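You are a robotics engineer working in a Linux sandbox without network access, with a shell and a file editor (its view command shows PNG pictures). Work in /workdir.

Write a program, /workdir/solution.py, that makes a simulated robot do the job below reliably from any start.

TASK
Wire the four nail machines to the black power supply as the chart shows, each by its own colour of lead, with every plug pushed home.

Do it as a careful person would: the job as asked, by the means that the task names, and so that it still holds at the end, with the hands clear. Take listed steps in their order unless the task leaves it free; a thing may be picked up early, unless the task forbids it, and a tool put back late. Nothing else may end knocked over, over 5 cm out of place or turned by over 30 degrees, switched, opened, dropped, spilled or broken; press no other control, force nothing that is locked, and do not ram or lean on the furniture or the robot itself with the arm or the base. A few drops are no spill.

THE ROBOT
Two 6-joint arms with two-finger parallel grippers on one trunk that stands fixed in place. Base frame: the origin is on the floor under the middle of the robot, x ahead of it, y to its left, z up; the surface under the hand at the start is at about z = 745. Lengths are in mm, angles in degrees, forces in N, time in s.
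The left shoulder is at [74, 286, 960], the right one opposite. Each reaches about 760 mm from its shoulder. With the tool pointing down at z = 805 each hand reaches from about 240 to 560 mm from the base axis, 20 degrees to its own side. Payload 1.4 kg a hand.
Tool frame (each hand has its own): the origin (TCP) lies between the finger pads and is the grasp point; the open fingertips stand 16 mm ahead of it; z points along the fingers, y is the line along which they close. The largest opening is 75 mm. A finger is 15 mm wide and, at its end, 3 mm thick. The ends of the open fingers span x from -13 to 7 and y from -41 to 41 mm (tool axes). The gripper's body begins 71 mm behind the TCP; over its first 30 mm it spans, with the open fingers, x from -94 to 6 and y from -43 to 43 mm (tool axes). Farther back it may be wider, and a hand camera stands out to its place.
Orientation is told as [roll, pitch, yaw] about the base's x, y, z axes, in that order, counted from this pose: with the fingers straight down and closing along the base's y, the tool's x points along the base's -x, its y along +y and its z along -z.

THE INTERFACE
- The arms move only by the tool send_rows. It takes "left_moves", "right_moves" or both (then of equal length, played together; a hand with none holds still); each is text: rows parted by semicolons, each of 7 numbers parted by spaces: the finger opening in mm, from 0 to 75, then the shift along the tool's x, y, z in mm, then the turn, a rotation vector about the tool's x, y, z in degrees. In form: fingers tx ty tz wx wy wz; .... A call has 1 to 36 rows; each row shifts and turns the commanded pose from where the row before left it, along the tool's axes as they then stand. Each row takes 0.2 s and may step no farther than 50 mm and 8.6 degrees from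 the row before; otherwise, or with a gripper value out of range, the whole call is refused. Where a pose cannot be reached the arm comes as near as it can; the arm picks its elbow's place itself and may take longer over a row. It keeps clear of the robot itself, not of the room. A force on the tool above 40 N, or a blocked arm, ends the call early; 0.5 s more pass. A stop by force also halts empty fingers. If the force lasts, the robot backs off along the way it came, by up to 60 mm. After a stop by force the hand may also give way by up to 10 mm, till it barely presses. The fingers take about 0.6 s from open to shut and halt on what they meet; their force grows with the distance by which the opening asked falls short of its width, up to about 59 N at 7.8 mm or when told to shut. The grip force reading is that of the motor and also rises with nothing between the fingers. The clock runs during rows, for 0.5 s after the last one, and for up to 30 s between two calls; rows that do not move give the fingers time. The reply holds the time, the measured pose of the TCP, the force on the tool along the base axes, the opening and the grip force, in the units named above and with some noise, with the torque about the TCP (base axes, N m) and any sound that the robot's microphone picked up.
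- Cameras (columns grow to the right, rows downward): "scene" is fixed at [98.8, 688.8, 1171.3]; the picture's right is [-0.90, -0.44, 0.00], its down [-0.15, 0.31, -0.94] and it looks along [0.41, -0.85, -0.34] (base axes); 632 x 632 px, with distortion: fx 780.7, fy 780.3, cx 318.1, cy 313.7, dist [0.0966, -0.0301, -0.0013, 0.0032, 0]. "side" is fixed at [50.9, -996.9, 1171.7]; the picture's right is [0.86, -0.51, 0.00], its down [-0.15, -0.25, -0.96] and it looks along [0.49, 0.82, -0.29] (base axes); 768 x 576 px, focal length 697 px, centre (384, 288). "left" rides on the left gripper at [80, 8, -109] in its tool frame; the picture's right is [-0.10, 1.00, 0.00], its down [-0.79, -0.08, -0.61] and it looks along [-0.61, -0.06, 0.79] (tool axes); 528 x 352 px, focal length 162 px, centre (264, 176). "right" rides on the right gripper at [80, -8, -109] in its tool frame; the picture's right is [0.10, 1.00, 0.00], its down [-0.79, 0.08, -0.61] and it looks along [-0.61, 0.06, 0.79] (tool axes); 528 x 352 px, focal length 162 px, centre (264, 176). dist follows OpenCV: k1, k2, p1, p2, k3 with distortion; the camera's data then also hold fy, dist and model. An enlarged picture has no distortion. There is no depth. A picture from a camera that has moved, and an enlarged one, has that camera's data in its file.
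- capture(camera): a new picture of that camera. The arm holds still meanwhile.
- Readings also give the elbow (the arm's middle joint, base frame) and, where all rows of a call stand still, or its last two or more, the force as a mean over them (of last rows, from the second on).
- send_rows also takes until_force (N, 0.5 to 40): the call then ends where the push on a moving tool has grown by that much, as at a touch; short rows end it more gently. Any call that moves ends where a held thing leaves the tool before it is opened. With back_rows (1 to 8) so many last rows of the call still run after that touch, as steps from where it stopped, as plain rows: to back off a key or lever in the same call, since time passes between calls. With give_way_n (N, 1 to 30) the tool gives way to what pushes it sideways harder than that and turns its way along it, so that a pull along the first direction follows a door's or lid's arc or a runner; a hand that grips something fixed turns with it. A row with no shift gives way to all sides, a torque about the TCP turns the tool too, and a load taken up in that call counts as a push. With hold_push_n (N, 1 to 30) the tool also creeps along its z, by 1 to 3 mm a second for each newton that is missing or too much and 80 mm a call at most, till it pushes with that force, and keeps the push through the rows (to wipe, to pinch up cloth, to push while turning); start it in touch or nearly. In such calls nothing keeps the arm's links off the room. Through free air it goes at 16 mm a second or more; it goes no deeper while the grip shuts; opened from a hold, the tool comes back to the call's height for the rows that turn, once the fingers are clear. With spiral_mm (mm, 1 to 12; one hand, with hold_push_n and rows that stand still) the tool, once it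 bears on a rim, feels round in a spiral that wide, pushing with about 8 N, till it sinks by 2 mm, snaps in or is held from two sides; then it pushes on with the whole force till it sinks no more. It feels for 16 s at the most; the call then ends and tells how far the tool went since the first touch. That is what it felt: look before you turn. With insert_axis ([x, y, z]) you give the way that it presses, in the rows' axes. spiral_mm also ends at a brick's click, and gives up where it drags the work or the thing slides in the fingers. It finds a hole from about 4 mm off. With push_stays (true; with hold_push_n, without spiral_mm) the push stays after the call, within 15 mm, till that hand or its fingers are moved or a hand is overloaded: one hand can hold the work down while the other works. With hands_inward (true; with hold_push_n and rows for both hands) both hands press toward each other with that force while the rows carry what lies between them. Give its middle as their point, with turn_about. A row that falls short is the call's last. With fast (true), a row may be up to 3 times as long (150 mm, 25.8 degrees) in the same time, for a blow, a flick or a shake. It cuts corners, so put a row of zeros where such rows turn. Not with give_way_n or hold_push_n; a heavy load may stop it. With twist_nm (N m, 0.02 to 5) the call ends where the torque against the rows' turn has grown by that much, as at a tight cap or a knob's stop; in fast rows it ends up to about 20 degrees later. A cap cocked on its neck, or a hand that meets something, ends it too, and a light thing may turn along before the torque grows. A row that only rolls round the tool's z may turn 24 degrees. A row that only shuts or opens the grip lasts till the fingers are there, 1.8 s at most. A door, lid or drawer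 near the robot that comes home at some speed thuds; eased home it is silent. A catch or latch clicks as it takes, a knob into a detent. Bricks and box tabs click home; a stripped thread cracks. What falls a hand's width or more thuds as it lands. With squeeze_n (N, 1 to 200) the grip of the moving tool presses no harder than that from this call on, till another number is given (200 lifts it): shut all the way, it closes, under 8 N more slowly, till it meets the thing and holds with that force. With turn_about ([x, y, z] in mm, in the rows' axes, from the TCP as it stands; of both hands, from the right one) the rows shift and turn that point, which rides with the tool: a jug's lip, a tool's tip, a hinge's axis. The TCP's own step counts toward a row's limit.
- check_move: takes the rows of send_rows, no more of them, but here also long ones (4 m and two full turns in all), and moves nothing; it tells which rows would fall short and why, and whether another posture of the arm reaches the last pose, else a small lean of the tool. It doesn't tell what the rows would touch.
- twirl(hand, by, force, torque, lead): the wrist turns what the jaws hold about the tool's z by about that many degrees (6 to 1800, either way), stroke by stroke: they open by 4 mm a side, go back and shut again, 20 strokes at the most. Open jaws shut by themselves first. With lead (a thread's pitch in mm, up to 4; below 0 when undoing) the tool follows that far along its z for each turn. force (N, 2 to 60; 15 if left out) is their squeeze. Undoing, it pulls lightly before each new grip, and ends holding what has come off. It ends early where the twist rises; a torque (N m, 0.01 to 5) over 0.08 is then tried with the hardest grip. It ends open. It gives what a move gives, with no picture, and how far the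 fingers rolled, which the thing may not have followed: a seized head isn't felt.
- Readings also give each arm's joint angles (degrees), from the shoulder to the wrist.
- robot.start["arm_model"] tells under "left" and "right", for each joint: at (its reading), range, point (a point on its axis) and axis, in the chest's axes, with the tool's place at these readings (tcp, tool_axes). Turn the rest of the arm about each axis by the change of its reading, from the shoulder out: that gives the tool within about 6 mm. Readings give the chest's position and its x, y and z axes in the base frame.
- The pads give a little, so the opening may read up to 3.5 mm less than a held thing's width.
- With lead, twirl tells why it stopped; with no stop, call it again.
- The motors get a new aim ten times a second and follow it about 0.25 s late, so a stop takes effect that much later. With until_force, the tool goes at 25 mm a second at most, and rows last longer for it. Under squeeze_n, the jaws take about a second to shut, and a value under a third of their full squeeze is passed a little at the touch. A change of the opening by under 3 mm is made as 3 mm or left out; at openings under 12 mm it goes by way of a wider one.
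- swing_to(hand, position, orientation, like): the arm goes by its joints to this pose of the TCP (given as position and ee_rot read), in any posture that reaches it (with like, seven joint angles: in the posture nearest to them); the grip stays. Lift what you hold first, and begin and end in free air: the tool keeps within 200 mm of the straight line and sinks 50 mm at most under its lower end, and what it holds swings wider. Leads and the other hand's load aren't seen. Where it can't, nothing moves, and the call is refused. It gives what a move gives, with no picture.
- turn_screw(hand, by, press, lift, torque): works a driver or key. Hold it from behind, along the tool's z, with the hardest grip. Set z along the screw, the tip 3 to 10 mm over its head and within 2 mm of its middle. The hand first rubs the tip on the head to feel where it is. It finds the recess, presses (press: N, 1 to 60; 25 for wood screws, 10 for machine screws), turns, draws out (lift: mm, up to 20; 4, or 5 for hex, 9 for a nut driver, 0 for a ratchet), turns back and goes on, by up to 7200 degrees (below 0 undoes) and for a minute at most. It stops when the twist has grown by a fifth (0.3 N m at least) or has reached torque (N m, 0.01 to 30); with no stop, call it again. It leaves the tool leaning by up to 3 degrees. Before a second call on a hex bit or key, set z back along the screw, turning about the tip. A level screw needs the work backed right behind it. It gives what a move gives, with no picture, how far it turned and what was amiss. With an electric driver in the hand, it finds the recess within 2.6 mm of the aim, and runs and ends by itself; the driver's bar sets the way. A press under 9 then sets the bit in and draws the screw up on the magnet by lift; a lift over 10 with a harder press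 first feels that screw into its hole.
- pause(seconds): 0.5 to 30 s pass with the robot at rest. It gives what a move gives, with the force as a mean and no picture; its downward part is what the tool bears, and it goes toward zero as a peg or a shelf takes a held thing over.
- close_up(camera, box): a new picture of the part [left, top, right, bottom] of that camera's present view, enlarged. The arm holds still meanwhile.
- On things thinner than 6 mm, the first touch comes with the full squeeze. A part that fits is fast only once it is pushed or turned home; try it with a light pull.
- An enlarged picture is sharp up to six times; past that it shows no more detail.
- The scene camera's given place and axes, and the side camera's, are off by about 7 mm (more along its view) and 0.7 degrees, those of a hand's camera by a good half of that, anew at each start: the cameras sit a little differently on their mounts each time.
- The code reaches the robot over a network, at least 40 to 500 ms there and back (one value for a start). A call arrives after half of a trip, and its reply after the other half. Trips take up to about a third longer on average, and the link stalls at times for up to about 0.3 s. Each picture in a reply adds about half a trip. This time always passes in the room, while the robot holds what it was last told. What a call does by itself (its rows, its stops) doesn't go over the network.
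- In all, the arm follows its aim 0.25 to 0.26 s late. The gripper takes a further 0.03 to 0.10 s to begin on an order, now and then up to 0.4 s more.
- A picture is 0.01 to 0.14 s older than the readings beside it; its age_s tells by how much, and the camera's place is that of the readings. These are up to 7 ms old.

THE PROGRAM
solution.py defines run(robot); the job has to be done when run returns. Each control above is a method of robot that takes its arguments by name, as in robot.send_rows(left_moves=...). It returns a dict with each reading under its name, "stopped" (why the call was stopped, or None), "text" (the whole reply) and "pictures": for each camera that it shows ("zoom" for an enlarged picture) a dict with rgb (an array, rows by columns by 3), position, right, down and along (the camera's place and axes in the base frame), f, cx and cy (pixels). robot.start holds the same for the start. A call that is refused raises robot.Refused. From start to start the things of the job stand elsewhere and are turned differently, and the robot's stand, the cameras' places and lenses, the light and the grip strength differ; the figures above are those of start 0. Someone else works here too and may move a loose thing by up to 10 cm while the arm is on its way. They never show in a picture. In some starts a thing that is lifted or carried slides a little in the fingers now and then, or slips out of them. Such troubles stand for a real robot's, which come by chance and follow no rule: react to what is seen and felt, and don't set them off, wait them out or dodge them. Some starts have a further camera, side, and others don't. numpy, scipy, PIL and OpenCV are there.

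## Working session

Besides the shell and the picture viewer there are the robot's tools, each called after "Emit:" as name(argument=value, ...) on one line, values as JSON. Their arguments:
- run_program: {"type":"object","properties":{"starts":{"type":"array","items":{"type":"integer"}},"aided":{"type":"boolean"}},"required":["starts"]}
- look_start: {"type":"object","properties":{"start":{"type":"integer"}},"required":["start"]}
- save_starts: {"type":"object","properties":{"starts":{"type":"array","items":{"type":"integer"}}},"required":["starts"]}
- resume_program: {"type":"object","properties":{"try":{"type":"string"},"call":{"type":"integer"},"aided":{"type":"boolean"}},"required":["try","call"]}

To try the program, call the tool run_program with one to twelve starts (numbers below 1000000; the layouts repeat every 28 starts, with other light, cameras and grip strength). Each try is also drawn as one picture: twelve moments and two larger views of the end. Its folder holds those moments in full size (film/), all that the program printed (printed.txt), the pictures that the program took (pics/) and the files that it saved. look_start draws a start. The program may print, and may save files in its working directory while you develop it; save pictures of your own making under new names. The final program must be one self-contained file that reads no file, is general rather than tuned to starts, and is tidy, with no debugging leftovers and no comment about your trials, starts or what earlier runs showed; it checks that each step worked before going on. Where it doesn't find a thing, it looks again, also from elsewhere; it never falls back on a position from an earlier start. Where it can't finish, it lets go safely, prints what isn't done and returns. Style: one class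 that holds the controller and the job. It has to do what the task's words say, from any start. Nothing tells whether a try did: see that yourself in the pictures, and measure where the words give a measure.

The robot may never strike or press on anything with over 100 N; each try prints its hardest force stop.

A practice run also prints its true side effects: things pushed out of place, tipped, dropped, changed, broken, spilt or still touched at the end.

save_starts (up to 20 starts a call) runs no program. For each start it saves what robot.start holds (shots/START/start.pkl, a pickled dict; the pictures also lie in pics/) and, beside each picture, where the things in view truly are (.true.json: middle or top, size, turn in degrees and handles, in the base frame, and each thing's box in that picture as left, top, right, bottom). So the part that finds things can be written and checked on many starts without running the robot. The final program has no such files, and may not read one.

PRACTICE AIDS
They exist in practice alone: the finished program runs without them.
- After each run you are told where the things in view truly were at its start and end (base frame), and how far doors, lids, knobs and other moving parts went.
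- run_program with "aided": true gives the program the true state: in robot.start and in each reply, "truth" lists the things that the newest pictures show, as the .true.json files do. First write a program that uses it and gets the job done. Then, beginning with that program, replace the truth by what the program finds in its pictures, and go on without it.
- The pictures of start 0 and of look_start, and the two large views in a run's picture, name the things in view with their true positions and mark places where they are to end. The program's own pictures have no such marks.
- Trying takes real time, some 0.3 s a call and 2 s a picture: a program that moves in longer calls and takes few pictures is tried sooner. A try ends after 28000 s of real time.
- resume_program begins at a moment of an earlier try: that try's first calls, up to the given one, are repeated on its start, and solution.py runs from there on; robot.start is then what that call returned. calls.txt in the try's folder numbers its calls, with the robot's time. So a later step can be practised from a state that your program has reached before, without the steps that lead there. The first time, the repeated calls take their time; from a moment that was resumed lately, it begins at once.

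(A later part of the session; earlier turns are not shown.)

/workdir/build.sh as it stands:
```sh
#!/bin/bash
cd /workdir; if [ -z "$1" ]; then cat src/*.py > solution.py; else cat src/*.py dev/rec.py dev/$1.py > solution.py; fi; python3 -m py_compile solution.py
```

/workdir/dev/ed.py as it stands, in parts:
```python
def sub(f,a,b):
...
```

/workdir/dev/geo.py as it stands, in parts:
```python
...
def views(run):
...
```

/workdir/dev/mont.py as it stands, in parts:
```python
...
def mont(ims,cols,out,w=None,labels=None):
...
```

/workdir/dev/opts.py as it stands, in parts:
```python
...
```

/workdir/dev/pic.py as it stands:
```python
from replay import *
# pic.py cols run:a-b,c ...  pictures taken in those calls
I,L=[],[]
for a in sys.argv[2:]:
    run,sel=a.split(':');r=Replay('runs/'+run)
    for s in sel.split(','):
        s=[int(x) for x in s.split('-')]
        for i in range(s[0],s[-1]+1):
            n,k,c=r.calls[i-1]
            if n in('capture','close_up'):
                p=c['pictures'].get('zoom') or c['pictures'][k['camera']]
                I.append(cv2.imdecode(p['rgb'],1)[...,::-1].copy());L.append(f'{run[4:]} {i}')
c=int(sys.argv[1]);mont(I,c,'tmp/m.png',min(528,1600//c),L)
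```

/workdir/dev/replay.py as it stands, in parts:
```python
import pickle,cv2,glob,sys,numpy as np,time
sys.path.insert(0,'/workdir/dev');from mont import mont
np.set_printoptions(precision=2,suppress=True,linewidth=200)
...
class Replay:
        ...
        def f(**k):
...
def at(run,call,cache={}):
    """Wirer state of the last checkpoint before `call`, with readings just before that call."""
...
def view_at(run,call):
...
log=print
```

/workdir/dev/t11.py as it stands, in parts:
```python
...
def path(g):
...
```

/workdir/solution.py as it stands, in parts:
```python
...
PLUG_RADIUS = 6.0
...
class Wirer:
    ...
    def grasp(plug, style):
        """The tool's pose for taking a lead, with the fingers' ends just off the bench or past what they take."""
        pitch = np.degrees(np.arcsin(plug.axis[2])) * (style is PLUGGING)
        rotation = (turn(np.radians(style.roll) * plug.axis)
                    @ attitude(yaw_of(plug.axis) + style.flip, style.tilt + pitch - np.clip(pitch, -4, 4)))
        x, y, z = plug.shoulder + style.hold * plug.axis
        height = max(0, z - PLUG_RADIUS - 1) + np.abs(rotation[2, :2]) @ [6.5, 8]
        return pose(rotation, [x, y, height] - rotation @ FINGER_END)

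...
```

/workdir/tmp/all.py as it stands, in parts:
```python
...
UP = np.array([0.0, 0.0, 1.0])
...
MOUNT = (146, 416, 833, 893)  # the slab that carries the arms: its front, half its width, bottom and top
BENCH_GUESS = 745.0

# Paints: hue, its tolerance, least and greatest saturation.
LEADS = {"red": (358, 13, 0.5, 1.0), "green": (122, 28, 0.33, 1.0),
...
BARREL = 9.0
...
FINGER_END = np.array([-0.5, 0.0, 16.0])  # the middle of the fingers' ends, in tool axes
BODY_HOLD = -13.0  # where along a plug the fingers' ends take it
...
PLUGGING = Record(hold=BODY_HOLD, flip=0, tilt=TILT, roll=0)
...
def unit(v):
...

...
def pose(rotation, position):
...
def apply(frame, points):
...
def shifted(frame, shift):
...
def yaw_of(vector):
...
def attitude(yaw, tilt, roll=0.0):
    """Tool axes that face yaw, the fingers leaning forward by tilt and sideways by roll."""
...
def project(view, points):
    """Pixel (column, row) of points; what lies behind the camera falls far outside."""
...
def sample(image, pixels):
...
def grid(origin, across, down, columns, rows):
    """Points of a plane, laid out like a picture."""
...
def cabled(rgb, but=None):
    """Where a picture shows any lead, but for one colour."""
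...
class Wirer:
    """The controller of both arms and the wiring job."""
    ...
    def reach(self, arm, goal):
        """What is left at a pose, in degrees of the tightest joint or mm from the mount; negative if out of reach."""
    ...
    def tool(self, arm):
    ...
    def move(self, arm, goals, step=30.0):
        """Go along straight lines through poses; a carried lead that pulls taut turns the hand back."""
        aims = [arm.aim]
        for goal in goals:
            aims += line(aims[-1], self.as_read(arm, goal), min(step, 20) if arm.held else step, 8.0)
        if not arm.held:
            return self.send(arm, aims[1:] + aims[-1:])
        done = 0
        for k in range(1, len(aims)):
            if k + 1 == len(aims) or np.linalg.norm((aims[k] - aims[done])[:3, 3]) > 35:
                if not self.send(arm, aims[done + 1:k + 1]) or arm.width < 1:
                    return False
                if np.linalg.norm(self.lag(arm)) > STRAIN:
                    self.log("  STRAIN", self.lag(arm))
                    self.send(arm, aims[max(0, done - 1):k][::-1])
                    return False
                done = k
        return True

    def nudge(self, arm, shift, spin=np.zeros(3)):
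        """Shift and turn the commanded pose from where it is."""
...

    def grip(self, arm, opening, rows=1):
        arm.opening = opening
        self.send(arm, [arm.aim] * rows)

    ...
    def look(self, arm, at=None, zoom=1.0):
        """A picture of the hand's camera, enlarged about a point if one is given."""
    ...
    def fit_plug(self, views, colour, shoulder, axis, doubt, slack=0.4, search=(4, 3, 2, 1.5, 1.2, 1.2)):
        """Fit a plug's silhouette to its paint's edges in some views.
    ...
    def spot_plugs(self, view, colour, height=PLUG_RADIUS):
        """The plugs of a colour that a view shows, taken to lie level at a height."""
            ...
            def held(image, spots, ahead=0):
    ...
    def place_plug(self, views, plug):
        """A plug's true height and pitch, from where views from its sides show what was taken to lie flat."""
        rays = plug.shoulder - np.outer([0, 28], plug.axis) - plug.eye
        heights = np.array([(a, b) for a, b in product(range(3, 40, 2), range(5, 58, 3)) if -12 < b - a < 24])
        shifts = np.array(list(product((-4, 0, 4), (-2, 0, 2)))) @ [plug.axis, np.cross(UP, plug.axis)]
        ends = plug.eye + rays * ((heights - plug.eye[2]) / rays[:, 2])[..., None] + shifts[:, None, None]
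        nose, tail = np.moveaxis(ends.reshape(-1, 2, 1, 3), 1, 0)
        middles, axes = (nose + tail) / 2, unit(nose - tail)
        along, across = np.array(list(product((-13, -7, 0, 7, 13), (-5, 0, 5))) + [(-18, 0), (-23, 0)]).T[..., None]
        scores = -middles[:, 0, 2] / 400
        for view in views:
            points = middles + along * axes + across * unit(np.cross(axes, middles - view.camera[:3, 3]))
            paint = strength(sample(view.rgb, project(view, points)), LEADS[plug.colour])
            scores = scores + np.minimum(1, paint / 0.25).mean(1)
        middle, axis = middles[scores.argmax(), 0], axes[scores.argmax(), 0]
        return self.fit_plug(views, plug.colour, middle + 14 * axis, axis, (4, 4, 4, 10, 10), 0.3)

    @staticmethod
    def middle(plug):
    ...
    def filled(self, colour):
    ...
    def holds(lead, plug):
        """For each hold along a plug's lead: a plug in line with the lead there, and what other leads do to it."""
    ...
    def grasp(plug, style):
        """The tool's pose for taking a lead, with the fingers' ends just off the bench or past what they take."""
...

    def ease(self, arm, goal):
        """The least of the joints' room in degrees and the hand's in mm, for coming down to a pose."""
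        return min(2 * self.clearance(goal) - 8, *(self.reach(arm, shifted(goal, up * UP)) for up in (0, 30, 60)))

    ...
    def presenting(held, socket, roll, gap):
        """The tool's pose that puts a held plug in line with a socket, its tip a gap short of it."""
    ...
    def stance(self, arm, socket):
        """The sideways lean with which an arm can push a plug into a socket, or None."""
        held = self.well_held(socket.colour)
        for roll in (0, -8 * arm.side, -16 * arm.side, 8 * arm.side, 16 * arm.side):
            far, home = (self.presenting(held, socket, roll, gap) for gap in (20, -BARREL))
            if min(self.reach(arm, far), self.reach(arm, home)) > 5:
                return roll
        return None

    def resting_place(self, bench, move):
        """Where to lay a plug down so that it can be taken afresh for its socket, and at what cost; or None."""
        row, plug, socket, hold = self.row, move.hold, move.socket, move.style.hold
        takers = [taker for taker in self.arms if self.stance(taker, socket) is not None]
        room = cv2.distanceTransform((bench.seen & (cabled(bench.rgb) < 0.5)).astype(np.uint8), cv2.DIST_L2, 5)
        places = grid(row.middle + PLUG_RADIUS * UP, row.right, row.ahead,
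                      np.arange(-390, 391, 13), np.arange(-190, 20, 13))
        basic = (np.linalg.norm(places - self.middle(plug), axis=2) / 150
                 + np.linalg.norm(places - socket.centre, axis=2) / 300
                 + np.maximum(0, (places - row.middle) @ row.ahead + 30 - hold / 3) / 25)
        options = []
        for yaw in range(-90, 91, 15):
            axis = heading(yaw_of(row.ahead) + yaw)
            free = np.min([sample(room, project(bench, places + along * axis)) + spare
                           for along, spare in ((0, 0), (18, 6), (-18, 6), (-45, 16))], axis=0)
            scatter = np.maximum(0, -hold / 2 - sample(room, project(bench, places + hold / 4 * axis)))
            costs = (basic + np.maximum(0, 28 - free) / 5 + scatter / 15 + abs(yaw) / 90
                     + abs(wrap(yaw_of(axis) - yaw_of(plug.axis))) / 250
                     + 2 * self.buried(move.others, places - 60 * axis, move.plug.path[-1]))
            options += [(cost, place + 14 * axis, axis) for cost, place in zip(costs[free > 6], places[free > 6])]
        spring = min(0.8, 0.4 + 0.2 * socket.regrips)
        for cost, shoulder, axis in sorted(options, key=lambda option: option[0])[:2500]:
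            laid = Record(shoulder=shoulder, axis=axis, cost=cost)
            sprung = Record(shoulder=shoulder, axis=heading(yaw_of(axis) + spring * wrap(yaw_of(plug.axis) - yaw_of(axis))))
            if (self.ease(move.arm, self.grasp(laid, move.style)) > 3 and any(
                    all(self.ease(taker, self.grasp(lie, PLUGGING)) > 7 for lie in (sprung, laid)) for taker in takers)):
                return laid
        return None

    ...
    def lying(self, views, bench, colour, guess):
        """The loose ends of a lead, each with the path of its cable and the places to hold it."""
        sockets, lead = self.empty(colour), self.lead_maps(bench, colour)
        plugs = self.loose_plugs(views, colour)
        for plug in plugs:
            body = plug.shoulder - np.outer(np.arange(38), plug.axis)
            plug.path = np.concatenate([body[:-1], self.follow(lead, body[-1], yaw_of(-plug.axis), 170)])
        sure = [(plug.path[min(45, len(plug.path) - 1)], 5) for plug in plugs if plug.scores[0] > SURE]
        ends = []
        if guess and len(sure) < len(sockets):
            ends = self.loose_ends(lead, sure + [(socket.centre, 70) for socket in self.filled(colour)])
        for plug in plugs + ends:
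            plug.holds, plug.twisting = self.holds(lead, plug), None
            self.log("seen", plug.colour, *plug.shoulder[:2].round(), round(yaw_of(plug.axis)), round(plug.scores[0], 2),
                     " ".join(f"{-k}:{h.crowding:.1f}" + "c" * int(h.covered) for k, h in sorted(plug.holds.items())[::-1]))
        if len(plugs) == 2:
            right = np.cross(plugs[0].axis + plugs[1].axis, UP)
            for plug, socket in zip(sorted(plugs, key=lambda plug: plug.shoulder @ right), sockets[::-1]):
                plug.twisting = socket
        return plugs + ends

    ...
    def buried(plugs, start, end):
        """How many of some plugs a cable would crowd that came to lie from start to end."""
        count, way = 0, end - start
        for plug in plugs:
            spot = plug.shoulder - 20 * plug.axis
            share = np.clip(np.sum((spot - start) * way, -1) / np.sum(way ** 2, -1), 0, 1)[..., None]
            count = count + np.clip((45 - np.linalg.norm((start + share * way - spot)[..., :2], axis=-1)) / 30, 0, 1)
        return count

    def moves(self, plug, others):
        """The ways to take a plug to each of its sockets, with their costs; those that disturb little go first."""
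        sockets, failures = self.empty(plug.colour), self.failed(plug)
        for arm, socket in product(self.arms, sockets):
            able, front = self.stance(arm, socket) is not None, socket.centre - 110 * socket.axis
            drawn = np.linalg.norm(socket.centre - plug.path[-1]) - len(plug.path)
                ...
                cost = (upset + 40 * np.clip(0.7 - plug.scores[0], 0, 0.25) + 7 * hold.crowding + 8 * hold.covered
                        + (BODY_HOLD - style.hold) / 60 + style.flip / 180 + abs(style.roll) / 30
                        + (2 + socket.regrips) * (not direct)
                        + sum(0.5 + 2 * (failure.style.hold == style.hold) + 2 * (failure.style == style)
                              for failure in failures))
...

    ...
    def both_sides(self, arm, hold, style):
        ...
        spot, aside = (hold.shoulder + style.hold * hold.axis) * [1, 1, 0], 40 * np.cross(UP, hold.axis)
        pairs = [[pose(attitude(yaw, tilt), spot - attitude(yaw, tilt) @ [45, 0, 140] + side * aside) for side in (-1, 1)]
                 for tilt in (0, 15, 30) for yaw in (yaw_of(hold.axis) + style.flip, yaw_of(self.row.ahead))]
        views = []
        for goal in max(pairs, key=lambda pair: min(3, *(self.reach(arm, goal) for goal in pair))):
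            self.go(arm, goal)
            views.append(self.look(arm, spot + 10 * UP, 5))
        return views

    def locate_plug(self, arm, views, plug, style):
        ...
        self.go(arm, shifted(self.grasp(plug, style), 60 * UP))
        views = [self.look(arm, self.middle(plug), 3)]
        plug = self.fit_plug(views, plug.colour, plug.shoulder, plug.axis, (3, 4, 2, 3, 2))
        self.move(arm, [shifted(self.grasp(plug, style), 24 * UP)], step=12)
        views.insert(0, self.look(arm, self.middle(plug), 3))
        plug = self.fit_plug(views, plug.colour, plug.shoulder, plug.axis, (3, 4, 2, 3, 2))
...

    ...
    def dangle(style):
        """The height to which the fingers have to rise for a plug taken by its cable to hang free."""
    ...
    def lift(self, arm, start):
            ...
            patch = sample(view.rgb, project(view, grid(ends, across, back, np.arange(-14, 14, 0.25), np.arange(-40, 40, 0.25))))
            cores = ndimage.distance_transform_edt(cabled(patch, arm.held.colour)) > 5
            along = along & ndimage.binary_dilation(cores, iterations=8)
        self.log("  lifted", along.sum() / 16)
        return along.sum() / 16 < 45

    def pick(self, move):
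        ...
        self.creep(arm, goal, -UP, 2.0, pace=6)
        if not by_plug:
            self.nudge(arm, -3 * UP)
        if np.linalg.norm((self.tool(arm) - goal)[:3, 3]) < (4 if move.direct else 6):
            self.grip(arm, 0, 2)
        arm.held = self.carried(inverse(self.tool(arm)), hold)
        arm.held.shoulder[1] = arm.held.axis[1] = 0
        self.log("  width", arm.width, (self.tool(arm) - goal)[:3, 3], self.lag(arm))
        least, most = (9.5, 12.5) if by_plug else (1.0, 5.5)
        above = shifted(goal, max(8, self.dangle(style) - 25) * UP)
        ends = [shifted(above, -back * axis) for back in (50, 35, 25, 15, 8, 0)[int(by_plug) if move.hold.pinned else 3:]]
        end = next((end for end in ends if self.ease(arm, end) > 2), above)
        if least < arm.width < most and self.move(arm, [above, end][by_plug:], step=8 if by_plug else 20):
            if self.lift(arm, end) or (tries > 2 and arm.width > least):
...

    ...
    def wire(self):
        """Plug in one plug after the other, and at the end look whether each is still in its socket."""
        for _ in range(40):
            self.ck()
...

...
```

View /workdir/tmp/m.png

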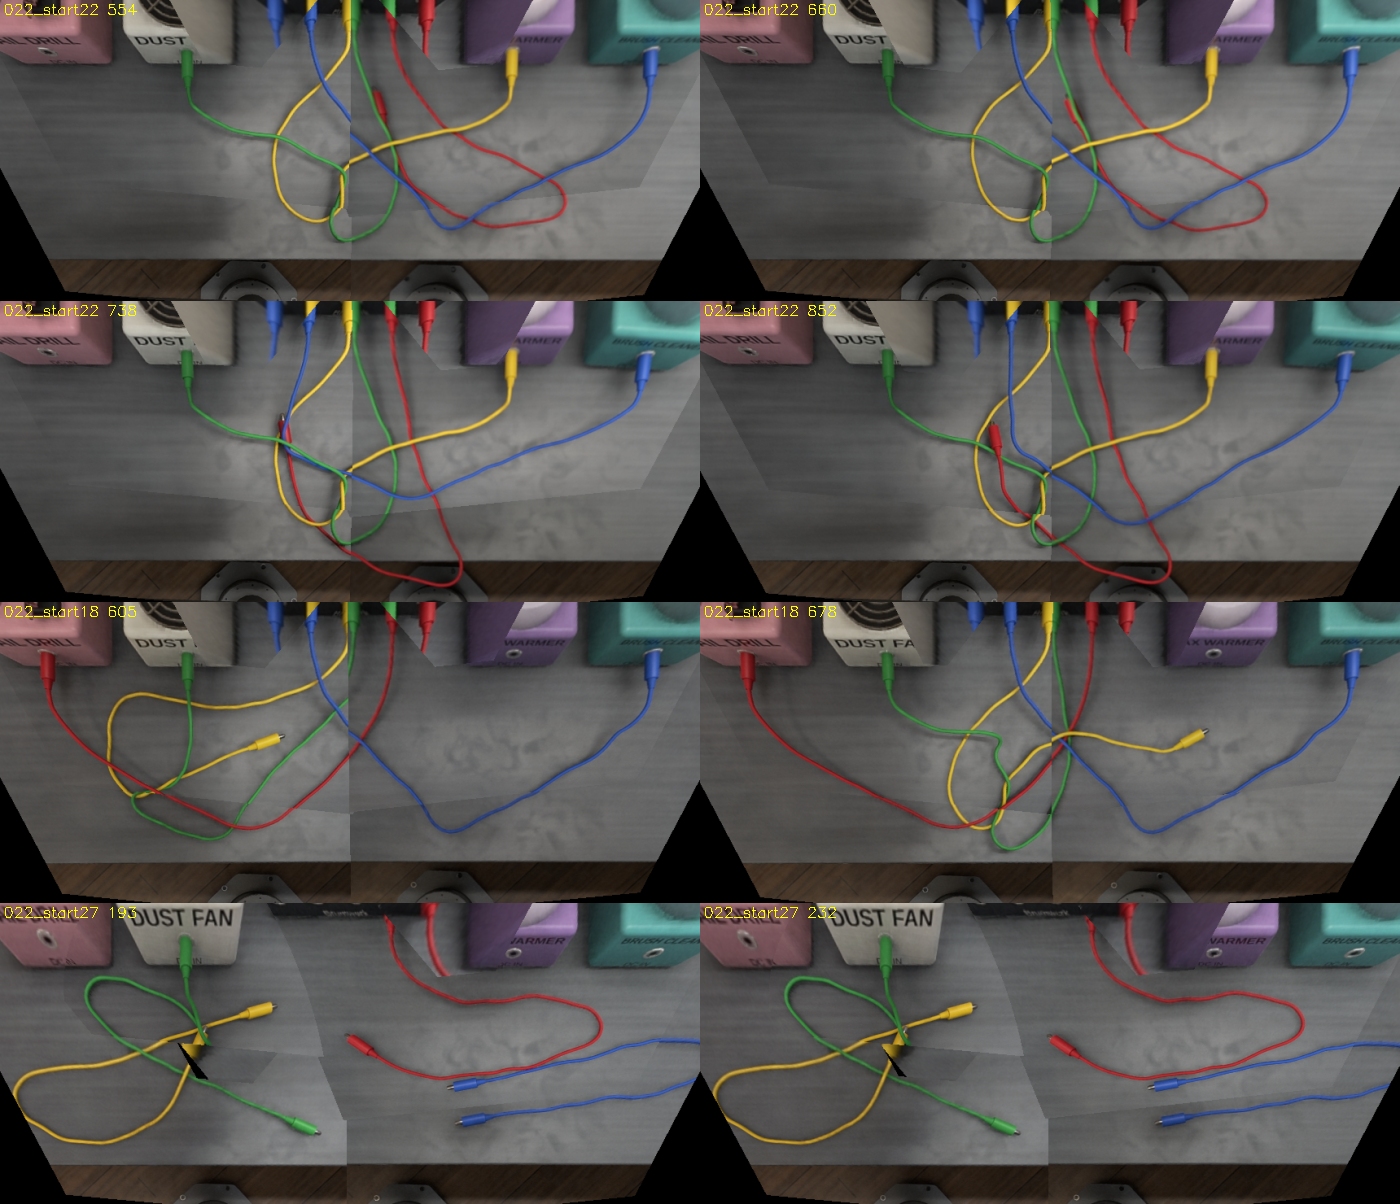

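```bash
cd /workdir && export OMP_NUM_THREADS=1 OPENBLAS_NUM_THREADS=1 && python3 dev/pic.py 4 022_start27:222-228,440-446 022_start22:578-584,803-809 022_start0:595-602,630-637 022_start19:545-553 022_start26:602-609 2>&1 | tail -3; grep -h lifted runs/022_*/log.txt | awk '{print int($3)}' | sort -n | tail -32 | tr '\n' ' '
```

```text
3 3 5 6 6 6 7 8 9 11 12 15 16 16 23 23 24 32 44 49 61 67 80 83 84 124 131 152 197 222 285 342 
```

View /workdir/tmp/m.png

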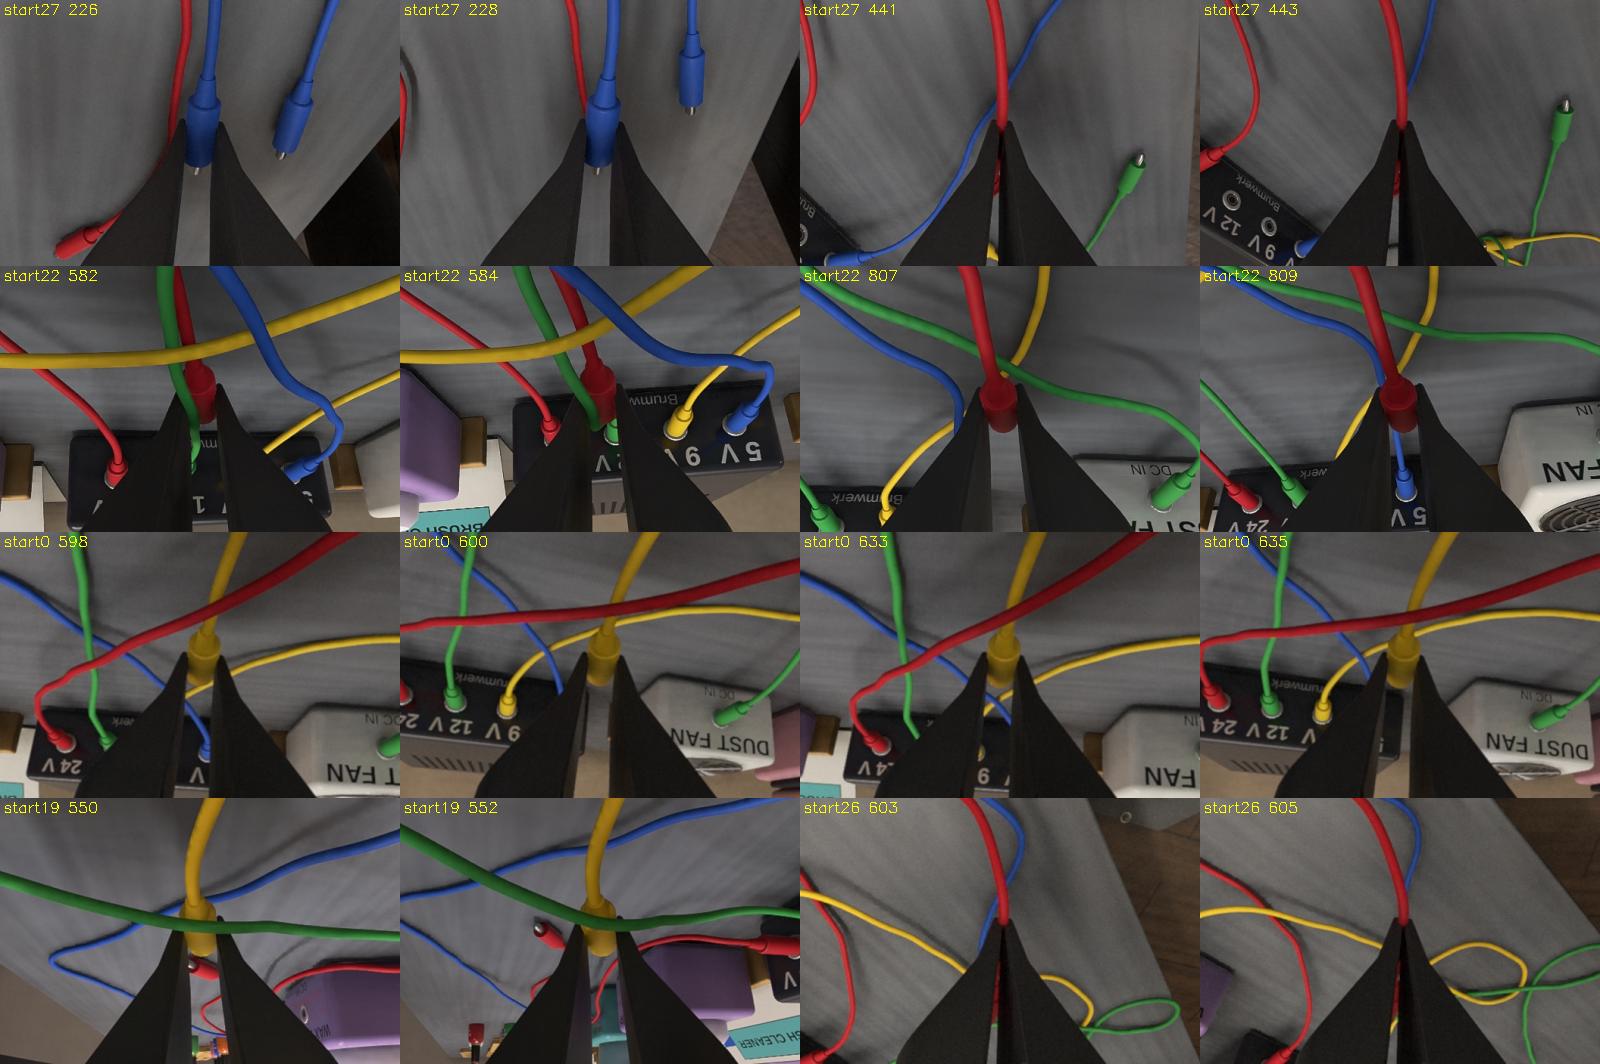

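```bash
cd /workdir && export OMP_NUM_THREADS=1 OPENBLAS_NUM_THREADS=1 && cat > dev/t28.py <<'E'
from replay import *
Wirer.log=lambda s,*a:None
for run in sys.argv[2:][int(sys.argv[1])::2]:
    run=run.split('/')[-1]
    for l in open(f'runs/{run}/log.txt'):
        p=l.split()
        if len(p)>2 and p[1]=='MOVE': col=p[2]
        if len(p)>2 and p[1]=='lifted' and float(p[2])>20:
            n=int(p[0]);D=[]
            for c in (n-2,n):
                w,view=view_at(run,c);ends=apply(view.tool,FINGER_END);across=view.tool[:3,1];back=unit(np.cross(ends-view.camera[:3,3],across))
                patch=sample(view.rgb,project(view,grid(ends,across,back,np.arange(-14,14,.25),np.arange(-40,40,.25))))
                D.append(ndimage.distance_transform_edt(cabled(patch,col)))
            cv2.imwrite(f'tmp/lf_{run}_{n}.png',view.rgb[...,::-1])
            print(run,n,[int((ndimage.binary_dilation(D[0]>t,iterations=8)&ndimage.binary_dilation(D[1]>t,iterations=8)).sum()/16) for t in (5,6,6.5,7,7.5)],[int((D[1]>t).sum()/16) for t in (6,6.5,7)],flush=True)
    at.__defaults__[0].clear()
E
rm -f tmp/lf_*; (python3 dev/t28.py 0 runs/021_* runs/022_* > tmp/c0.txt 2>&1 &  python3 dev/t28.py 1 runs/021_* runs/022_* > tmp/c1.txt 2>&1; wait); sort tmp/c0.txt tmp/c1.txt | head -50 | cut -c1-120; python3 - <<'E'
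import sys,glob,cv2;sys.path.insert(0,'dev');from mont import mont
F=sorted(glob.glob('tmp/lf_*'));mont([cv2.imread(f)[:260,134:394] for f in F],8,'tmp/m.png',190,[f[7:-4].replace('_start',' ') for f in F])
E
```

```text
021_start13 383 [64, 22, 0, 0, 0] [6, 3, 2]
021_start13 415 [39, 5, 0, 0, 0] [0, 0, 0]
021_start13 452 [31, 17, 8, 8, 6] [8, 2, 1]
021_start16 206 [26, 21, 19, 16, 3] [52, 41, 37]
021_start16 456 [29, 15, 11, 8, 0] [55, 45, 40]
021_start17 154 [25, 0, 0, 0, 0] [15, 9, 5]
021_start17 440 [29, 0, 0, 0, 0] [4, 1, 0]
021_start18 307 [61, 48, 43, 36, 31] [40, 37, 31]
021_start18 336 [76, 64, 60, 53, 49] [47, 45, 39]
021_start18 947 [82, 70, 65, 59, 44] [29, 19, 12]
021_start19 492 [61, 0, 0, 0, 0] [44, 39, 34]
021_start19 659 [26, 20, 16, 9, 3] [45, 38, 36]
021_start20 381 [30, 0, 0, 0, 0] [34, 29, 27]
021_start20 522 [78, 0, 0, 0, 0] [41, 36, 31]
021_start21 345 [46, 0, 0, 0, 0] [27, 25, 22]
021_start22 331 [37, 0, 0, 0, 0] [19, 17, 15]
021_start22 761 [49, 22, 0, 0, 0] [1, 0, 0]
021_start22 902 [105, 11, 5, 0, 0] [22, 17, 14]
021_start22 941 [31, 21, 16, 12, 8] [39, 28, 25]
021_start23 365 [43, 19, 2, 2, 1] [1, 0, 0]
021_start23 464 [53, 40, 36, 34, 30] [108, 97, 86]
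021_start24 735 [128, 108, 99, 88, 81] [215, 202, 180]
022_start0 600 [122, 108, 101, 94, 87] [57, 51, 43]
022_start0 635 [132, 116, 107, 100, 93] [58, 50, 43]
022_start13 1043 [21, 10, 0, 0, 0] [16, 13, 11]
022_start19 552 [138, 121, 104, 92, 86] [50, 41, 31]
022_start2 522 [33, 0, 0, 0, 0] [0, 0, 0]
022_start22 584 [216, 190, 178, 163, 152] [185, 164, 150]
022_start22 620 [330, 290, 271, 245, 218] [217, 192, 173]
022_start22 656 [279, 240, 226, 205, 184] [252, 225, 201]
022_start22 727 [199, 166, 157, 138, 129] [98, 88, 72]
022_start22 771 [35, 10, 1, 0, 0] [1, 0, 0]
022_start22 809 [79, 62, 55, 38, 30] [73, 57, 46]
022_start22 847 [85, 0, 0, 0, 0] [1, 0, 0]
022_start22 884 [49, 23, 19, 13, 0] [30, 20, 14]
022_start26 605 [70, 0, 0, 0, 0] [0, 0, 0]
022_start27 228 [83, 67, 62, 3, 0] [17, 11, 6]
022_start27 332 [22, 16, 15, 11, 8] [6, 5, 2]
022_start27 443 [55, 0, 0, 0, 0] [0, 0, 0]
022_start3 582 [34, 0, 0, 0, 0] [0, 0, 0]
```

View /workdir/tmp/m.png

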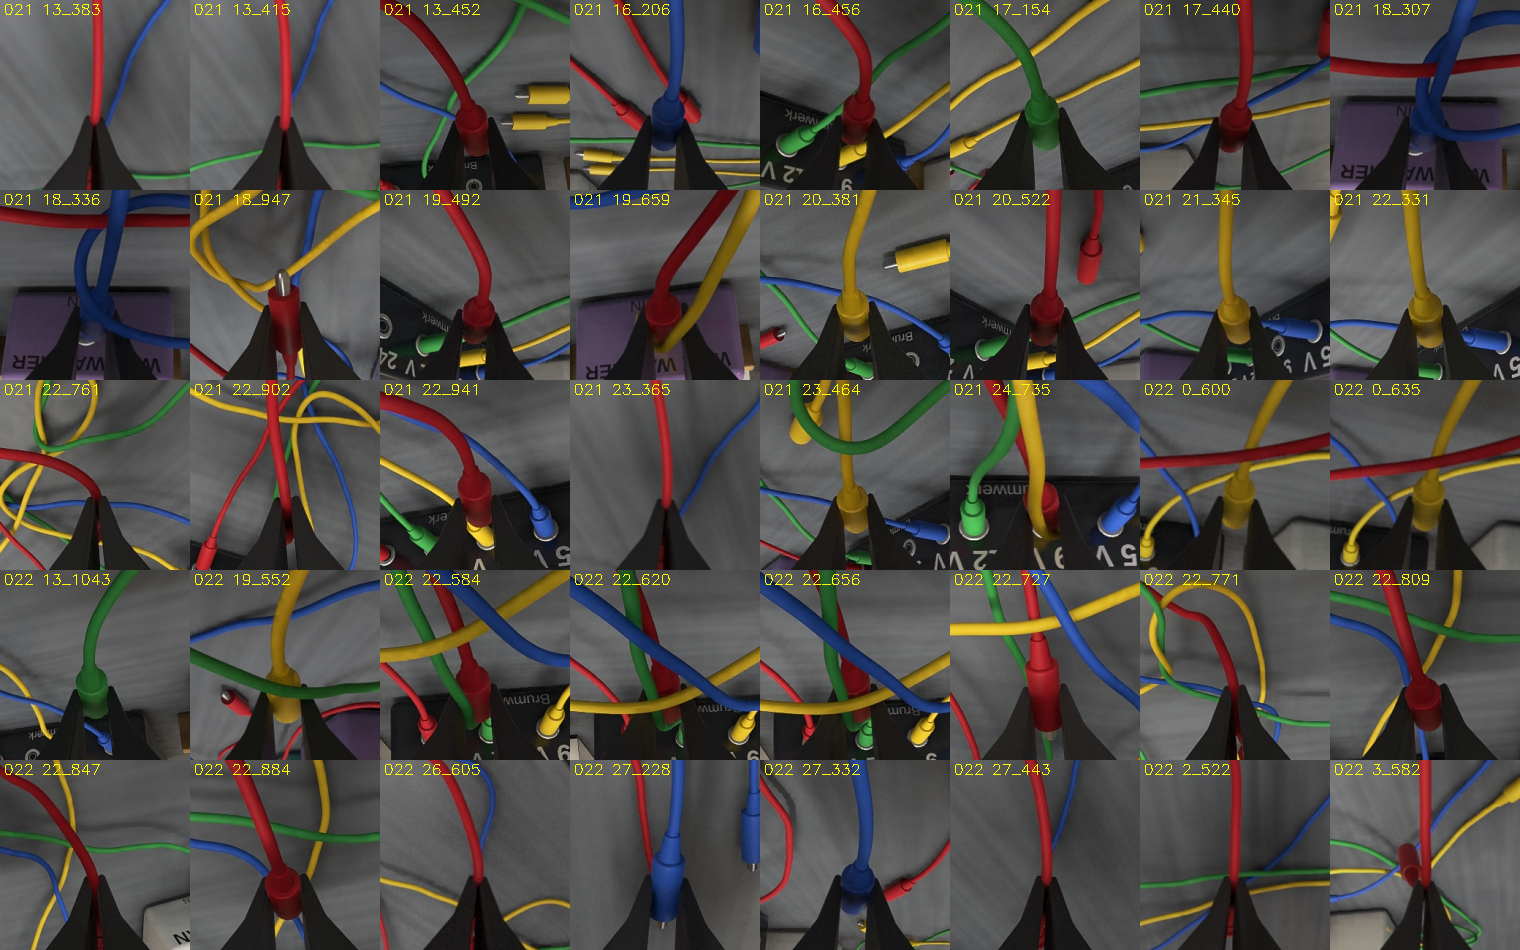

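```bash
cd /workdir && cat dev/ed.py && cat > tmp/e1.py <<'E'
import sys;sys.path.insert(0,'/workdir/dev');from ed import *
sub('40_plan','''        for roll in (0, -8 * arm.side, -16 * arm.side, 8 * arm.side, 16 * arm.side):
            far, home = (self.presenting(held, socket, roll, gap) for gap in (20, -BARREL))
            if min(self.reach(arm, far), self.reach(arm, home)) > 5:
                return roll
        return None
''','''        for run_up, roll in product((20, 12), arm.side * np.array([0, -8, -16, 8, 16])):
            if all(self.reach(arm, self.presenting(held, socket, roll, gap)) > 5 for gap in (-BARREL, run_up)):
                return roll
        return None
''')
sub('40_plan','''            scatter = np.maximum(0, -hold / 2 - sample(room, project(bench, places + hold / 4 * axis)))
            costs = (basic + np.maximum(0, 28 - free) / 5 + scatter / 15 + abs(yaw) / 90
''','''            scatter = np.maximum(0, -hold / 2 - sample(room, project(bench, places + hold / 4 * axis)))
            overhang = np.maximum(0, (row.middle - places + (150 - hold) * axis) @ row.ahead - APRON)
            costs = (basic + np.maximum(0, 28 - free) / 5 + scatter / 15 + abs(yaw) / 90
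                     + overhang / (150 if self.filled(plug.colour) else 10)
''')
sub('00_head','''BENCH_GUESS = 745.0
''','''BENCH_GUESS = 745.0
APRON = 210.0  # a lead that is laid down farther than this from the machines may slide off the bench
''')
sub('40_plan','''            if (self.ease(move.arm, self.grasp(laid, move.style)) > 3 and any(
                    all(self.ease(taker, self.grasp(lie, PLUGGING)) > 7 for lie in (sprung, laid)) for taker in takers)):
                return laid
''','''            goal, lies = self.grasp(laid, move.style), [self.grasp(lie, PLUGGING) for lie in (sprung, laid)]
            if (all(self.ease(move.arm, shifted(goal, up * UP)) > 3 for up in heights)
                    and any(all(self.ease(taker, lie) > 7 for lie in lies) for taker in takers)):
                return laid
''')
sub('40_plan','''        spring = min(0.8, 0.4 + 0.2 * socket.regrips)
''','''        spring, heights = min(0.8, 0.4 + 0.2 * socket.regrips), {0, max(0, self.dangle(move.style) - 60)}
''')
sub('40_plan','''            plug.holds, plug.twisting = self.holds(lead, plug), None
''','''            plug.holds, plug.twisting = self.holds(lead, plug), None
            free = [-k for k, hold in plug.holds.items() if hold.crowding < 0.3 and not hold.covered]
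            plug.spot = plug.path[max(20, min(free, default=0))]
''')
sub('40_plan','''            spot = plug.shoulder - 20 * plug.axis
            share = np.clip(np.sum((spot - start) * way, -1) / np.sum(way ** 2, -1), 0, 1)[..., None]
            count = count + np.clip((45 - np.linalg.norm((start + share * way - spot)[..., :2], axis=-1)) / 30, 0, 1)
''','''            share = np.clip(np.sum((plug.spot - start) * way, -1) / np.sum(way ** 2, -1), 0, 1)[..., None]
            gap = np.linalg.norm((start + share * way - plug.spot)[..., :2], axis=-1)
            count = count + np.clip((45 - gap) / 30, 0, 1)
''')
sub('40_plan','''                        + (BODY_HOLD - style.hold) / 60 + style.flip / 180 + abs(style.roll) / 30
                        + (2 + socket.regrips) * (not direct)
''','''                        + (BODY_HOLD - style.hold) / 60 * len(sockets) + style.flip / 180 + abs(style.roll) / 30
                        + (2 + socket.regrips) * (not direct) - 3 * bool(socket.regrips)
''')
sub('30_plugs','''product((-4, 0, 4), (-2, 0, 2))''','''product(range(-8, 9, 4), range(-4, 5, 2))''')
sub('30_plugs','''        return self.fit_plug(views, plug.colour, middle + 14 * axis, axis, (4, 4, 4, 10, 10), 0.3)
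''','''        placed = self.fit_plug(views, plug.colour, middle + 14 * axis, axis, (4, 4, 4, 10, 10), 0.3)
        return self.unless_flat(views[0], placed, plug)

    def unless_flat(self, view, fit, expected):
        """A fitted plug, unless it fits badly and a view plainly shows one lying flat near the expected place."""
        for plug in self.spot_plugs(view, fit.colour) if fit.scores.min() < 0.7 else ():
            near = np.linalg.norm((self.middle(plug) - self.middle(expected))[:2]) < 15
            if near and plug.axis @ expected.axis > 0.9 and plug.scores[0] > max(0.8, fit.scores.min() + 0.25):
                return plug
        return fit
''')
sub('50_act','''        pairs = [[pose(attitude(yaw, tilt), spot - attitude(yaw, tilt) @ [45, 0, 140] + side * aside) for side in (-1, 1)]
                 for tilt in (0, 15, 30) for yaw in (yaw_of(hold.axis) + style.flip, yaw_of(self.row.ahead))]
''','''        yaws = yaw_of(hold.axis) + style.flip, yaw_of(self.row.ahead)
        middles = [pose(attitude(yaw, tilt), spot) @ pose(np.eye(3), [-45, 0, -away])
                   for tilt, away in ((0, 140), (15, 140), (30, 140), (30, 95), (45, 95), (35, 60)) for yaw in yaws]
        pairs = [[shifted(middle, -aside), shifted(middle, aside)] for middle in middles]
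''')
sub('50_act','''        for goal in max(pairs, key=lambda pair: min(3, *(self.reach(arm, goal) for goal in pair))):
''','''        for goal in max(pairs, key=lambda pair: min(3, *(self.ease(arm, goal, (0,)) for goal in pair))):
''')
sub('40_plan','''    def ease(self, arm, goal):''','''    def ease(self, arm, goal, heights=(0, 30, 60)):''')
sub('40_plan','''for up in (0, 30, 60)))''','''for up in heights))''')
sub('50_act','''        views = [self.look(arm, self.middle(plug), 3)]
        plug = self.fit_plug(views, plug.colour, plug.shoulder, plug.axis, (3, 4, 2, 3, 2))
''','''        views = [self.look(arm, self.middle(plug), 3)]
        fit = self.fit_plug(views, plug.colour, plug.shoulder, plug.axis, (3, 4, 2, 3, 2))
        plug = self.unless_flat(views[0], fit, plug)
''')
sub('50_act','''arm.held.colour)) > 5''','''arm.held.colour)) > 7''')
sub('50_act','''return along.sum() / 16 < 45''','''return along.sum() / 16 < 40''')
sub('50_act','''        if not by_plug:
            self.nudge(arm, -3 * UP)
        if np.linalg.norm((self.tool(arm) - goal)[:3, 3]) < (4 if move.direct else 6):
            self.grip(arm, 0, 2)
''','''        if np.linalg.norm((self.tool(arm) - goal)[:3, 3]) < (4 if move.direct else 6):
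            if not by_plug:
                self.sink(arm)
            self.grip(arm, 0, 2)
''')
sub('10_arm','''    def grip(self, arm, opening, rows=1):''','''    def sink(self, arm):
        """Let the fingers go on by a few millimetres, till they meet something."""
        for step in (3, 2.5, 2.5, 2.5):
            before = self.tool(arm)
            self.nudge(arm, step * unit(before[:3, 2] - UP))
            if (before - self.tool(arm))[2, 3] < 0.45 * step:
                break

    def grip(self, arm, opening, rows=1):''')
sub('50_act','''        above = shifted(goal, max(8, self.dangle(style) - 25) * UP)
        ends = [shifted(above, -back * axis) for back in (50, 35, 25, 15, 8, 0)[int(by_plug) if move.hold.pinned else 3:]]
        end = next((end for end in ends if self.ease(arm, end) > 2), above)
''','''        backs = (50, 35, 25, 15, 8, 0)[int(by_plug) if move.hold.pinned else 3:]
        ends = [shifted(goal, max(8, self.dangle(style) - short) * UP - back * axis)
                for short, back in product((25, 55, 85, 140), backs)]
        end = next((end for end in ends if self.ease(arm, end) > 2), ends[-1])
        above = shifted(goal, (end - goal)[2, 3] * UP)
''')
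sub('10_arm','''[:3, 3]) > 35:''','''[:3, 3]) > 17:''')
sub('50_act','range(40)','range(60)')
E
python3 tmp/e1.py && export OMP_NUM_THREADS=1 OPENBLAS_NUM_THREADS=1 && python3 dev/t25.py 2>&1 | cut -c1-100 | head -30; python3 dev/opts.py 022_start1 472 3 2>&1 | cut -c1-150;  python3 dev/opts.py 022_start25 238 4 2>&1 | cut -c1-150; python3 dev/opts.py 022_start13 234 4 2>&1 | cut -c1-150
```

```text
def sub(f,a,b):
    f='/workdir/src/'+f+'.py';s=open(f).read();assert s.count(a)==1,(s.count(a),a);open(f,'w').write(s.replace(a,b))
def span(f,a,b,new):
    f='/workdir/src/'+f+'.py';s=open(f).read();i=s.index(a);j=s.index(b,i+1) if b else len(s);open(f,'w').write(s[:i]+new+s[j:])
start13 143 b r true z 6.0 tilt 90 | fit z 1.7 pitch -2.0 [1. 1.] | flat [ 0.6 -0.5 -2. ] [ 1.1 -1.2
start13 192 g l true z 6.0 tilt 90 | fit z 1.9 pitch -1.0 [0.97 1.  ] | flat [ 1.5  1.5 -2.5] [ 1.  
start13 424 y l true z 6.0 tilt 90 | fit z 9.4 pitch 7.0 [0.87 0.84] | flat [ 1.3  1.6 -1.2] [ 2.6 -
start13 488 y l true z 6.0 tilt 90 | fit z 4.3 pitch -6.0 [0.73 0.76] | flat None None [None, None] 
start13 575 g l true z 6.0 tilt 90 | fit z 0.7 pitch -2.0 [1. 1.] | flat [ 1.   3.7 -2.5] [ 1.5  3.9
start13 615 b r true z 6.0 tilt 90 | fit z 2.4 pitch 1.0 [0.76 0.8 ] | flat [ 2.2 -0.7 -3.9] [ 1.7 -
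start13 915 y r true z 7.0 tilt 87 | fit z 2.0 pitch -3.0 [1. 1.] | flat [ 0.2  0.1 -2.8] [ 1.2 -0.3
start2 141 b r true z 6.0 tilt 90 | fit z 0.5 pitch -2.0 [1. 1.] | flat [ 1.4  0.  -2.9] [ 1.  -0.3 
start22 563 r l true z 6.0 tilt 90 | fit z 4.3 pitch -0.0 [0.74 1.  ] | flat [ 1.5 -2.   0. ] [ 3.2 
start25 90 r r true z 6.0 tilt 90 | fit z 1.9 pitch -1.0 [1. 1.] | flat [ 2.  -1.7 -1. ] [ 1.9 -1.4 
start26 179 g l true z 6.0 tilt 90 | fit z 1.9 pitch 0.0 [1. 1.] | flat [-0.9  1.2 -1.7] [-1.5  1.2 
start3 384 b r true z 7.0 tilt 89 | fit z 2.4 pitch -3.0 [1. 1.] | flat [ 1.4  1.5 -2.8] [ 1.5  1.  
136 [-4.1  -2.7  -1.71 -0.92  0.77]
green [221. 398.] -25 dust fan left [-13.0, 0, 35.0, 0] cost 2.2 ease -23.4 D
green [221. 398.] -25 dust fan left [-13.0, 0, 8, -18] cost 4.8 ease 25.9 (array([257., 450.]), -11, np.float64(1.6))
green [370. 143.] -87 dust fan left [-100, 0, 5, 0] cost 5.5 ease 40.5 (array([454., 253.]), -74, np.float64(2.4))
green [370. 143.] -87 dust fan left [-100, 0, 25, 0] cost 5.5 ease 28.9 (array([454., 253.]), -74, np.float64(2.4))
green [370. 143.] -87 dust fan left [-100, 0, 8, 18] cost 6.1 ease 32.3 (array([454., 253.]), -74, np.float64(2.4))
green [370. 143.] -87 dust fan left [-100, 0, 8, -18] cost 6.1 ease 21.8 (array([457., 267.]), -59, np.float64(2.4))
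yellow [460. -23.] -100 outlet 2 left [-13.0, 0, 8, 18] cost 7.9 ease 45.8 (array([384., -36.]), -60, np.float64(2.0))
yellow [460. -23.] -100 outlet 2 left [-13.0, 180, 5, 0] cost 8.3 ease 1.2 (array([398.,  53.]), 60, np.float64(2.5))
yellow [460. -23.] -100 outlet 2 right [-13.0, 180, 5, 0] cost 8.3 ease 2.0 (array([384., -36.]), -60, np.float64(2.0))
yellow [460. -23.] -100 outlet 2 right [-13.0, 180, 25, 0] cost 8.3 ease 46.3 (array([384., -36.]), -60, np.float64(2.0))
```

```bash
cd /workdir && export OMP_NUM_THREADS=1 OPENBLAS_NUM_THREADS=1 && ./build.sh x && cp -r src tmp/src_023 && cat dev/dry.py | head -30 && timeout 500 python3 dev/dry.py 022_start13 322 2>&1 | tail -5 | cut -c1-200; ls runs/022_start13/ck_* | tr '\n' ' ' | sed 's/runs.022_start13.//g'; python3 -m pyflakes solution.py 2>&1 | head
```

```text
# dry run: survey replayed, then a fake robot that follows commands and repeats recorded pictures nearest in pose
from replay import *
run=sys.argv[1]
class Fake(Replay):
    def __init__(s,run):
        super().__init__(run);s.free=False
        s.pics=[(n,k,c) for n,k,c in s.calls if n in('capture','close_up')]
    def __getattr__(s,name):
        f=Replay.__getattr__(s,name)
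        def g(**k):
            if not s.free: return f(**k)
            s.calls.append(0);r=dict(s.last);r.update(stopped=None,text='',heard='snap')
            if name=='send_rows':
                for a in w.arms:
                    q=w.solve(a,w.level@a.aim)
                    r[a.name+'_position']=a.aim[:3,3];r[a.name+'_ee_rot']=Rotation.from_matrix(a.aim[:3,:3]@TOOL_DOWN).as_euler('xyz',degrees=True)
                    r[a.name+'_joint angles']=np.insert(np.degrees(a.angles if q is None else q),2,0);r[a.name+'_gripper_width']=a.opening or 10.8
                s.last=r
            elif name in('capture','close_up'):
                a=w.arms[k['camera']=='right'];key=a.name if name=='capture' else 'zoom'
                c=min((c for n,kk,c in s.pics if n==name and kk['camera']==a.name),key=lambda c:np.linalg.norm(c['pictures'][key]['position']-(a.read@a.mount)[:3,3]))
                r['pictures']={key:{**c['pictures'][key],'rgb':cv2.imdecode(c['pictures'][key]['rgb'],1)}}
            return r
        return g
r=Fake('runs/'+run);w=Wirer(r)
d=pickle.load(open(f'runs/{run}/ck_{sys.argv[2]}.pkl','rb'))[0];d['robot']=r;w.__dict__.update(d);r.last=r.start;r.free=True
w.survey=lambda:True;w.failures=[]
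for s in w.inlets+w.outlets: s.home=s.plug
def lg(s,*a):
    if a[0]!='seen': print(*a[:3],end='|',flush=True)
Traceback (most recent call last):
  File "/workdir/dev/dry.py", line 26, in <module>
    d=pickle.load(open(f'runs/{run}/ck_{sys.argv[2]}.pkl','rb'))[0];d['robot']=r;w.__dict__.update(d);r.last=r.start;r.free=True
                  ~~~~^^^^^^^^^^^^^^^^^^^^^^^^^^^^^^^^^^^^^^^^^
FileNotFoundError: [Errno 2] No such file or directory: 'runs/022_start13/ck_322.pkl'
ck_1012.pkl ck_1092.pkl ck_134.pkl ck_183.pkl ck_234.pkl ck_274.pkl ck_303.pkl ck_321.pkl ck_347.pkl ck_374.pkl ck_415.pkl ck_455.pkl ck_477.pkl ck_501.pkl ck_566.pkl ck_580.pkl ck_606.pkl ck_662.pkl ck_709.pkl ck_750.pkl ck_801.pkl ck_829.pkl ck_84.pkl ck_857.pkl ck_904.pkl ck_963.pkl 
python3.13: No module named pyflakes
```

```bash
cd /workdir && export OMP_NUM_THREADS=1 OPENBLAS_NUM_THREADS=1 && (timeout 200 python3 dev/dry.py 022_start13 801 2>&1 | tail -5 | cut -c1-900 & timeout 200 python3 dev/dry.py 022_start13 234 2>&1 | tail -5 | cut -c1-900; wait)
```

```text
MOVE yellow [389.   2.   3.]|placed [380.24   5.1    2.93] -48.0|pick: not there [0. 0.] 9.85952975357699|MOVE green [353.  71.   5.]|placed [356.8   67.36  -1.75] -103.0|pick [354.71  67.67   2.75] -103.0|MOVE green [360.  72.   4.]|placed cable [ 4.31 -0.09 -2.93] 0.87|pick cable -2.0 0.82|  width 10.8 [-0.22 -0.34 -9.71]|MOVE yellow [387.   0.   3.]|placed [378.69   3.83   2.95] -48.0|pick: not there [0. 0.] 9.48712811265443|MOVE green [353.  71.   5.]|placed [356.8   67.36  -1.75] -103.0|pick [354.71  67.67   2.75] -103.0|MOVE green [360.  72.   4.]|placed cable [ 4.31 -0.09 -2.93] 0.87|pick cable -1.0 0.84|  width 10.8 [-0.53 -2.06 -9.43]|MOVE yellow [388.   3.   3.]|placed [379.14   6.35   2.96] -48.0|pick: not there [0. 0.] 9.52950868819835|MOVE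 green [353.  71.   5.]|placed [356.8   67.36  -1.75] -103.0|pick [357.05  67.31  -1.78] -98.0|MOVE yellow [340. -93.   3.]|placed [343.84
Not done: the green lead is not home in the outlet 3.
MOVE yellow [418. -12.   4.]|placed [417.27 -13.88   3.53] -100.0|pick [417.07 -13.79   1.7 ] -97.0|  width 10.8 [-0.05  0.06  0.71]|  lifted 0.0|  inspect [-8.89 -0.81 24.94] [-0.82 -0.01  0.57]|  touch [-7.94 -0.17 -0.01] [0. 0. 0.]|  press 3 True|MOVE green [359.  71.   3.]|placed [357.32  67.11  -1.46] -103.0|pick [354.63  67.49   2.57] -104.0|MOVE green [360.  72.   4.]|placed cable [ 4.31 -0.08 -2.93] 0.82|pick cable -2.5 0.82|  width 10.8 [-0.23 -0.35 -9.72]|MOVE yellow [387.   0.   3.]|placed [378.69   3.83   2.95] -48.0|pick: not there [0. 0.] 9.487128112654506|MOVE green [353.  71.   5.]|placed [356.8   67.36  -1.75] -103.0|pick [354.71  67.67   2.75] -103.0|MOVE green [360.  72.   4.]|placed cable [ 4.31 -0.09 -2.93] 0.87|pick cable -1.0 0.84|  width 10.8 [-0.53 -2.06 -9.43]|MOVE red [393. -76.   3.]|placed [387.95 -73.79   4.39] 76.0|pick [386.82 -67.27   3.47] 76.0|  width 1
```

```bash
cd /workdir && python3 - <<'E'
import glob,re,numpy as np
R=[]
num=lambda s:np.array(re.findall(r'-?\d+\.?\d*',s),float)
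for f in glob.glob('runs/022_*/log.txt'):
    z=None
    for l in open(f):
        p=l.split()
        if len(p)<3: continue
        if p[1]=='MOVE': z=None
        if p[1]=='placed' and p[2]!='cable': z0=num(l)[3]
        if p[1]=='pick' and p[2]!='cable': z=num(l)[3]
        if p[1]=='width': wd=num(l)
        if p[1]=='inspect' and z is not None:
            v=num(l);sh=v[1:4]-[-.5,0,16];ax=v[4:7];up=np.array([-ax[2],0,ax[0]])
            R.append((z0,z,wd[4],sh@up,wd[1],sh@ax));z=None
R=np.array(R);R=R[R[:,1]<7.5];print(len(R),np.corrcoef(R[:,1]-R[:,2],R[:,3])[0,1],np.polyfit(R[:,1]-R[:,2],R[:,3],1));np.set_printoptions(precision=1,suppress=True)
print(np.percentile(R,[0,5,50,95,100],axis=0));print(R[np.argsort(R[:,3])][:6])
E
```

```text
92 0.7365675808310331 [ 0.80701479 -2.00109455]
[[ 0.1  0.8 -1.  -2.6 10.5  9.2]
 [ 1.6  1.7 -0.5 -1.2 10.5 10.5]
 [ 4.1  3.5  0.2  0.6 10.8 12.1]
 [ 6.6  4.8  1.   2.4 11.4 13.5]
 [ 7.9  6.2  1.7  4.5 11.5 14.1]]
[[ 2.   1.9  1.1 -2.6 10.5 12. ]
 [ 3.2  0.8 -0.1 -2.2 10.6 13.1]
 [ 2.6  1.6  1.  -2.1 10.5 11.8]
 [ 1.6  1.4  1.4 -1.9 11.1 10.2]
 [ 2.5  2.   0.5 -1.4 10.6 11.4]
 [ 1.2  2.5  0.7 -1.  10.5 11.7]]
```

```bash
cd /workdir && cat > tmp/e1.py <<'E'
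import sys;sys.path.insert(0,'/workdir/dev');from ed import *
sub('40_plan','''        height = max(0, z - PLUG_RADIUS - 1) + np''','''        height = max(z - PLUG_RADIUS - 1, np.clip(z - 3.5, -2.5, 0)) + np''')
E
python3 tmp/e1.py && ./build.sh x && cp src/* tmp/src_023/ && python3 -c "import ast;ast.parse(open('solution.py').read())"
```

```text
(no output)
```

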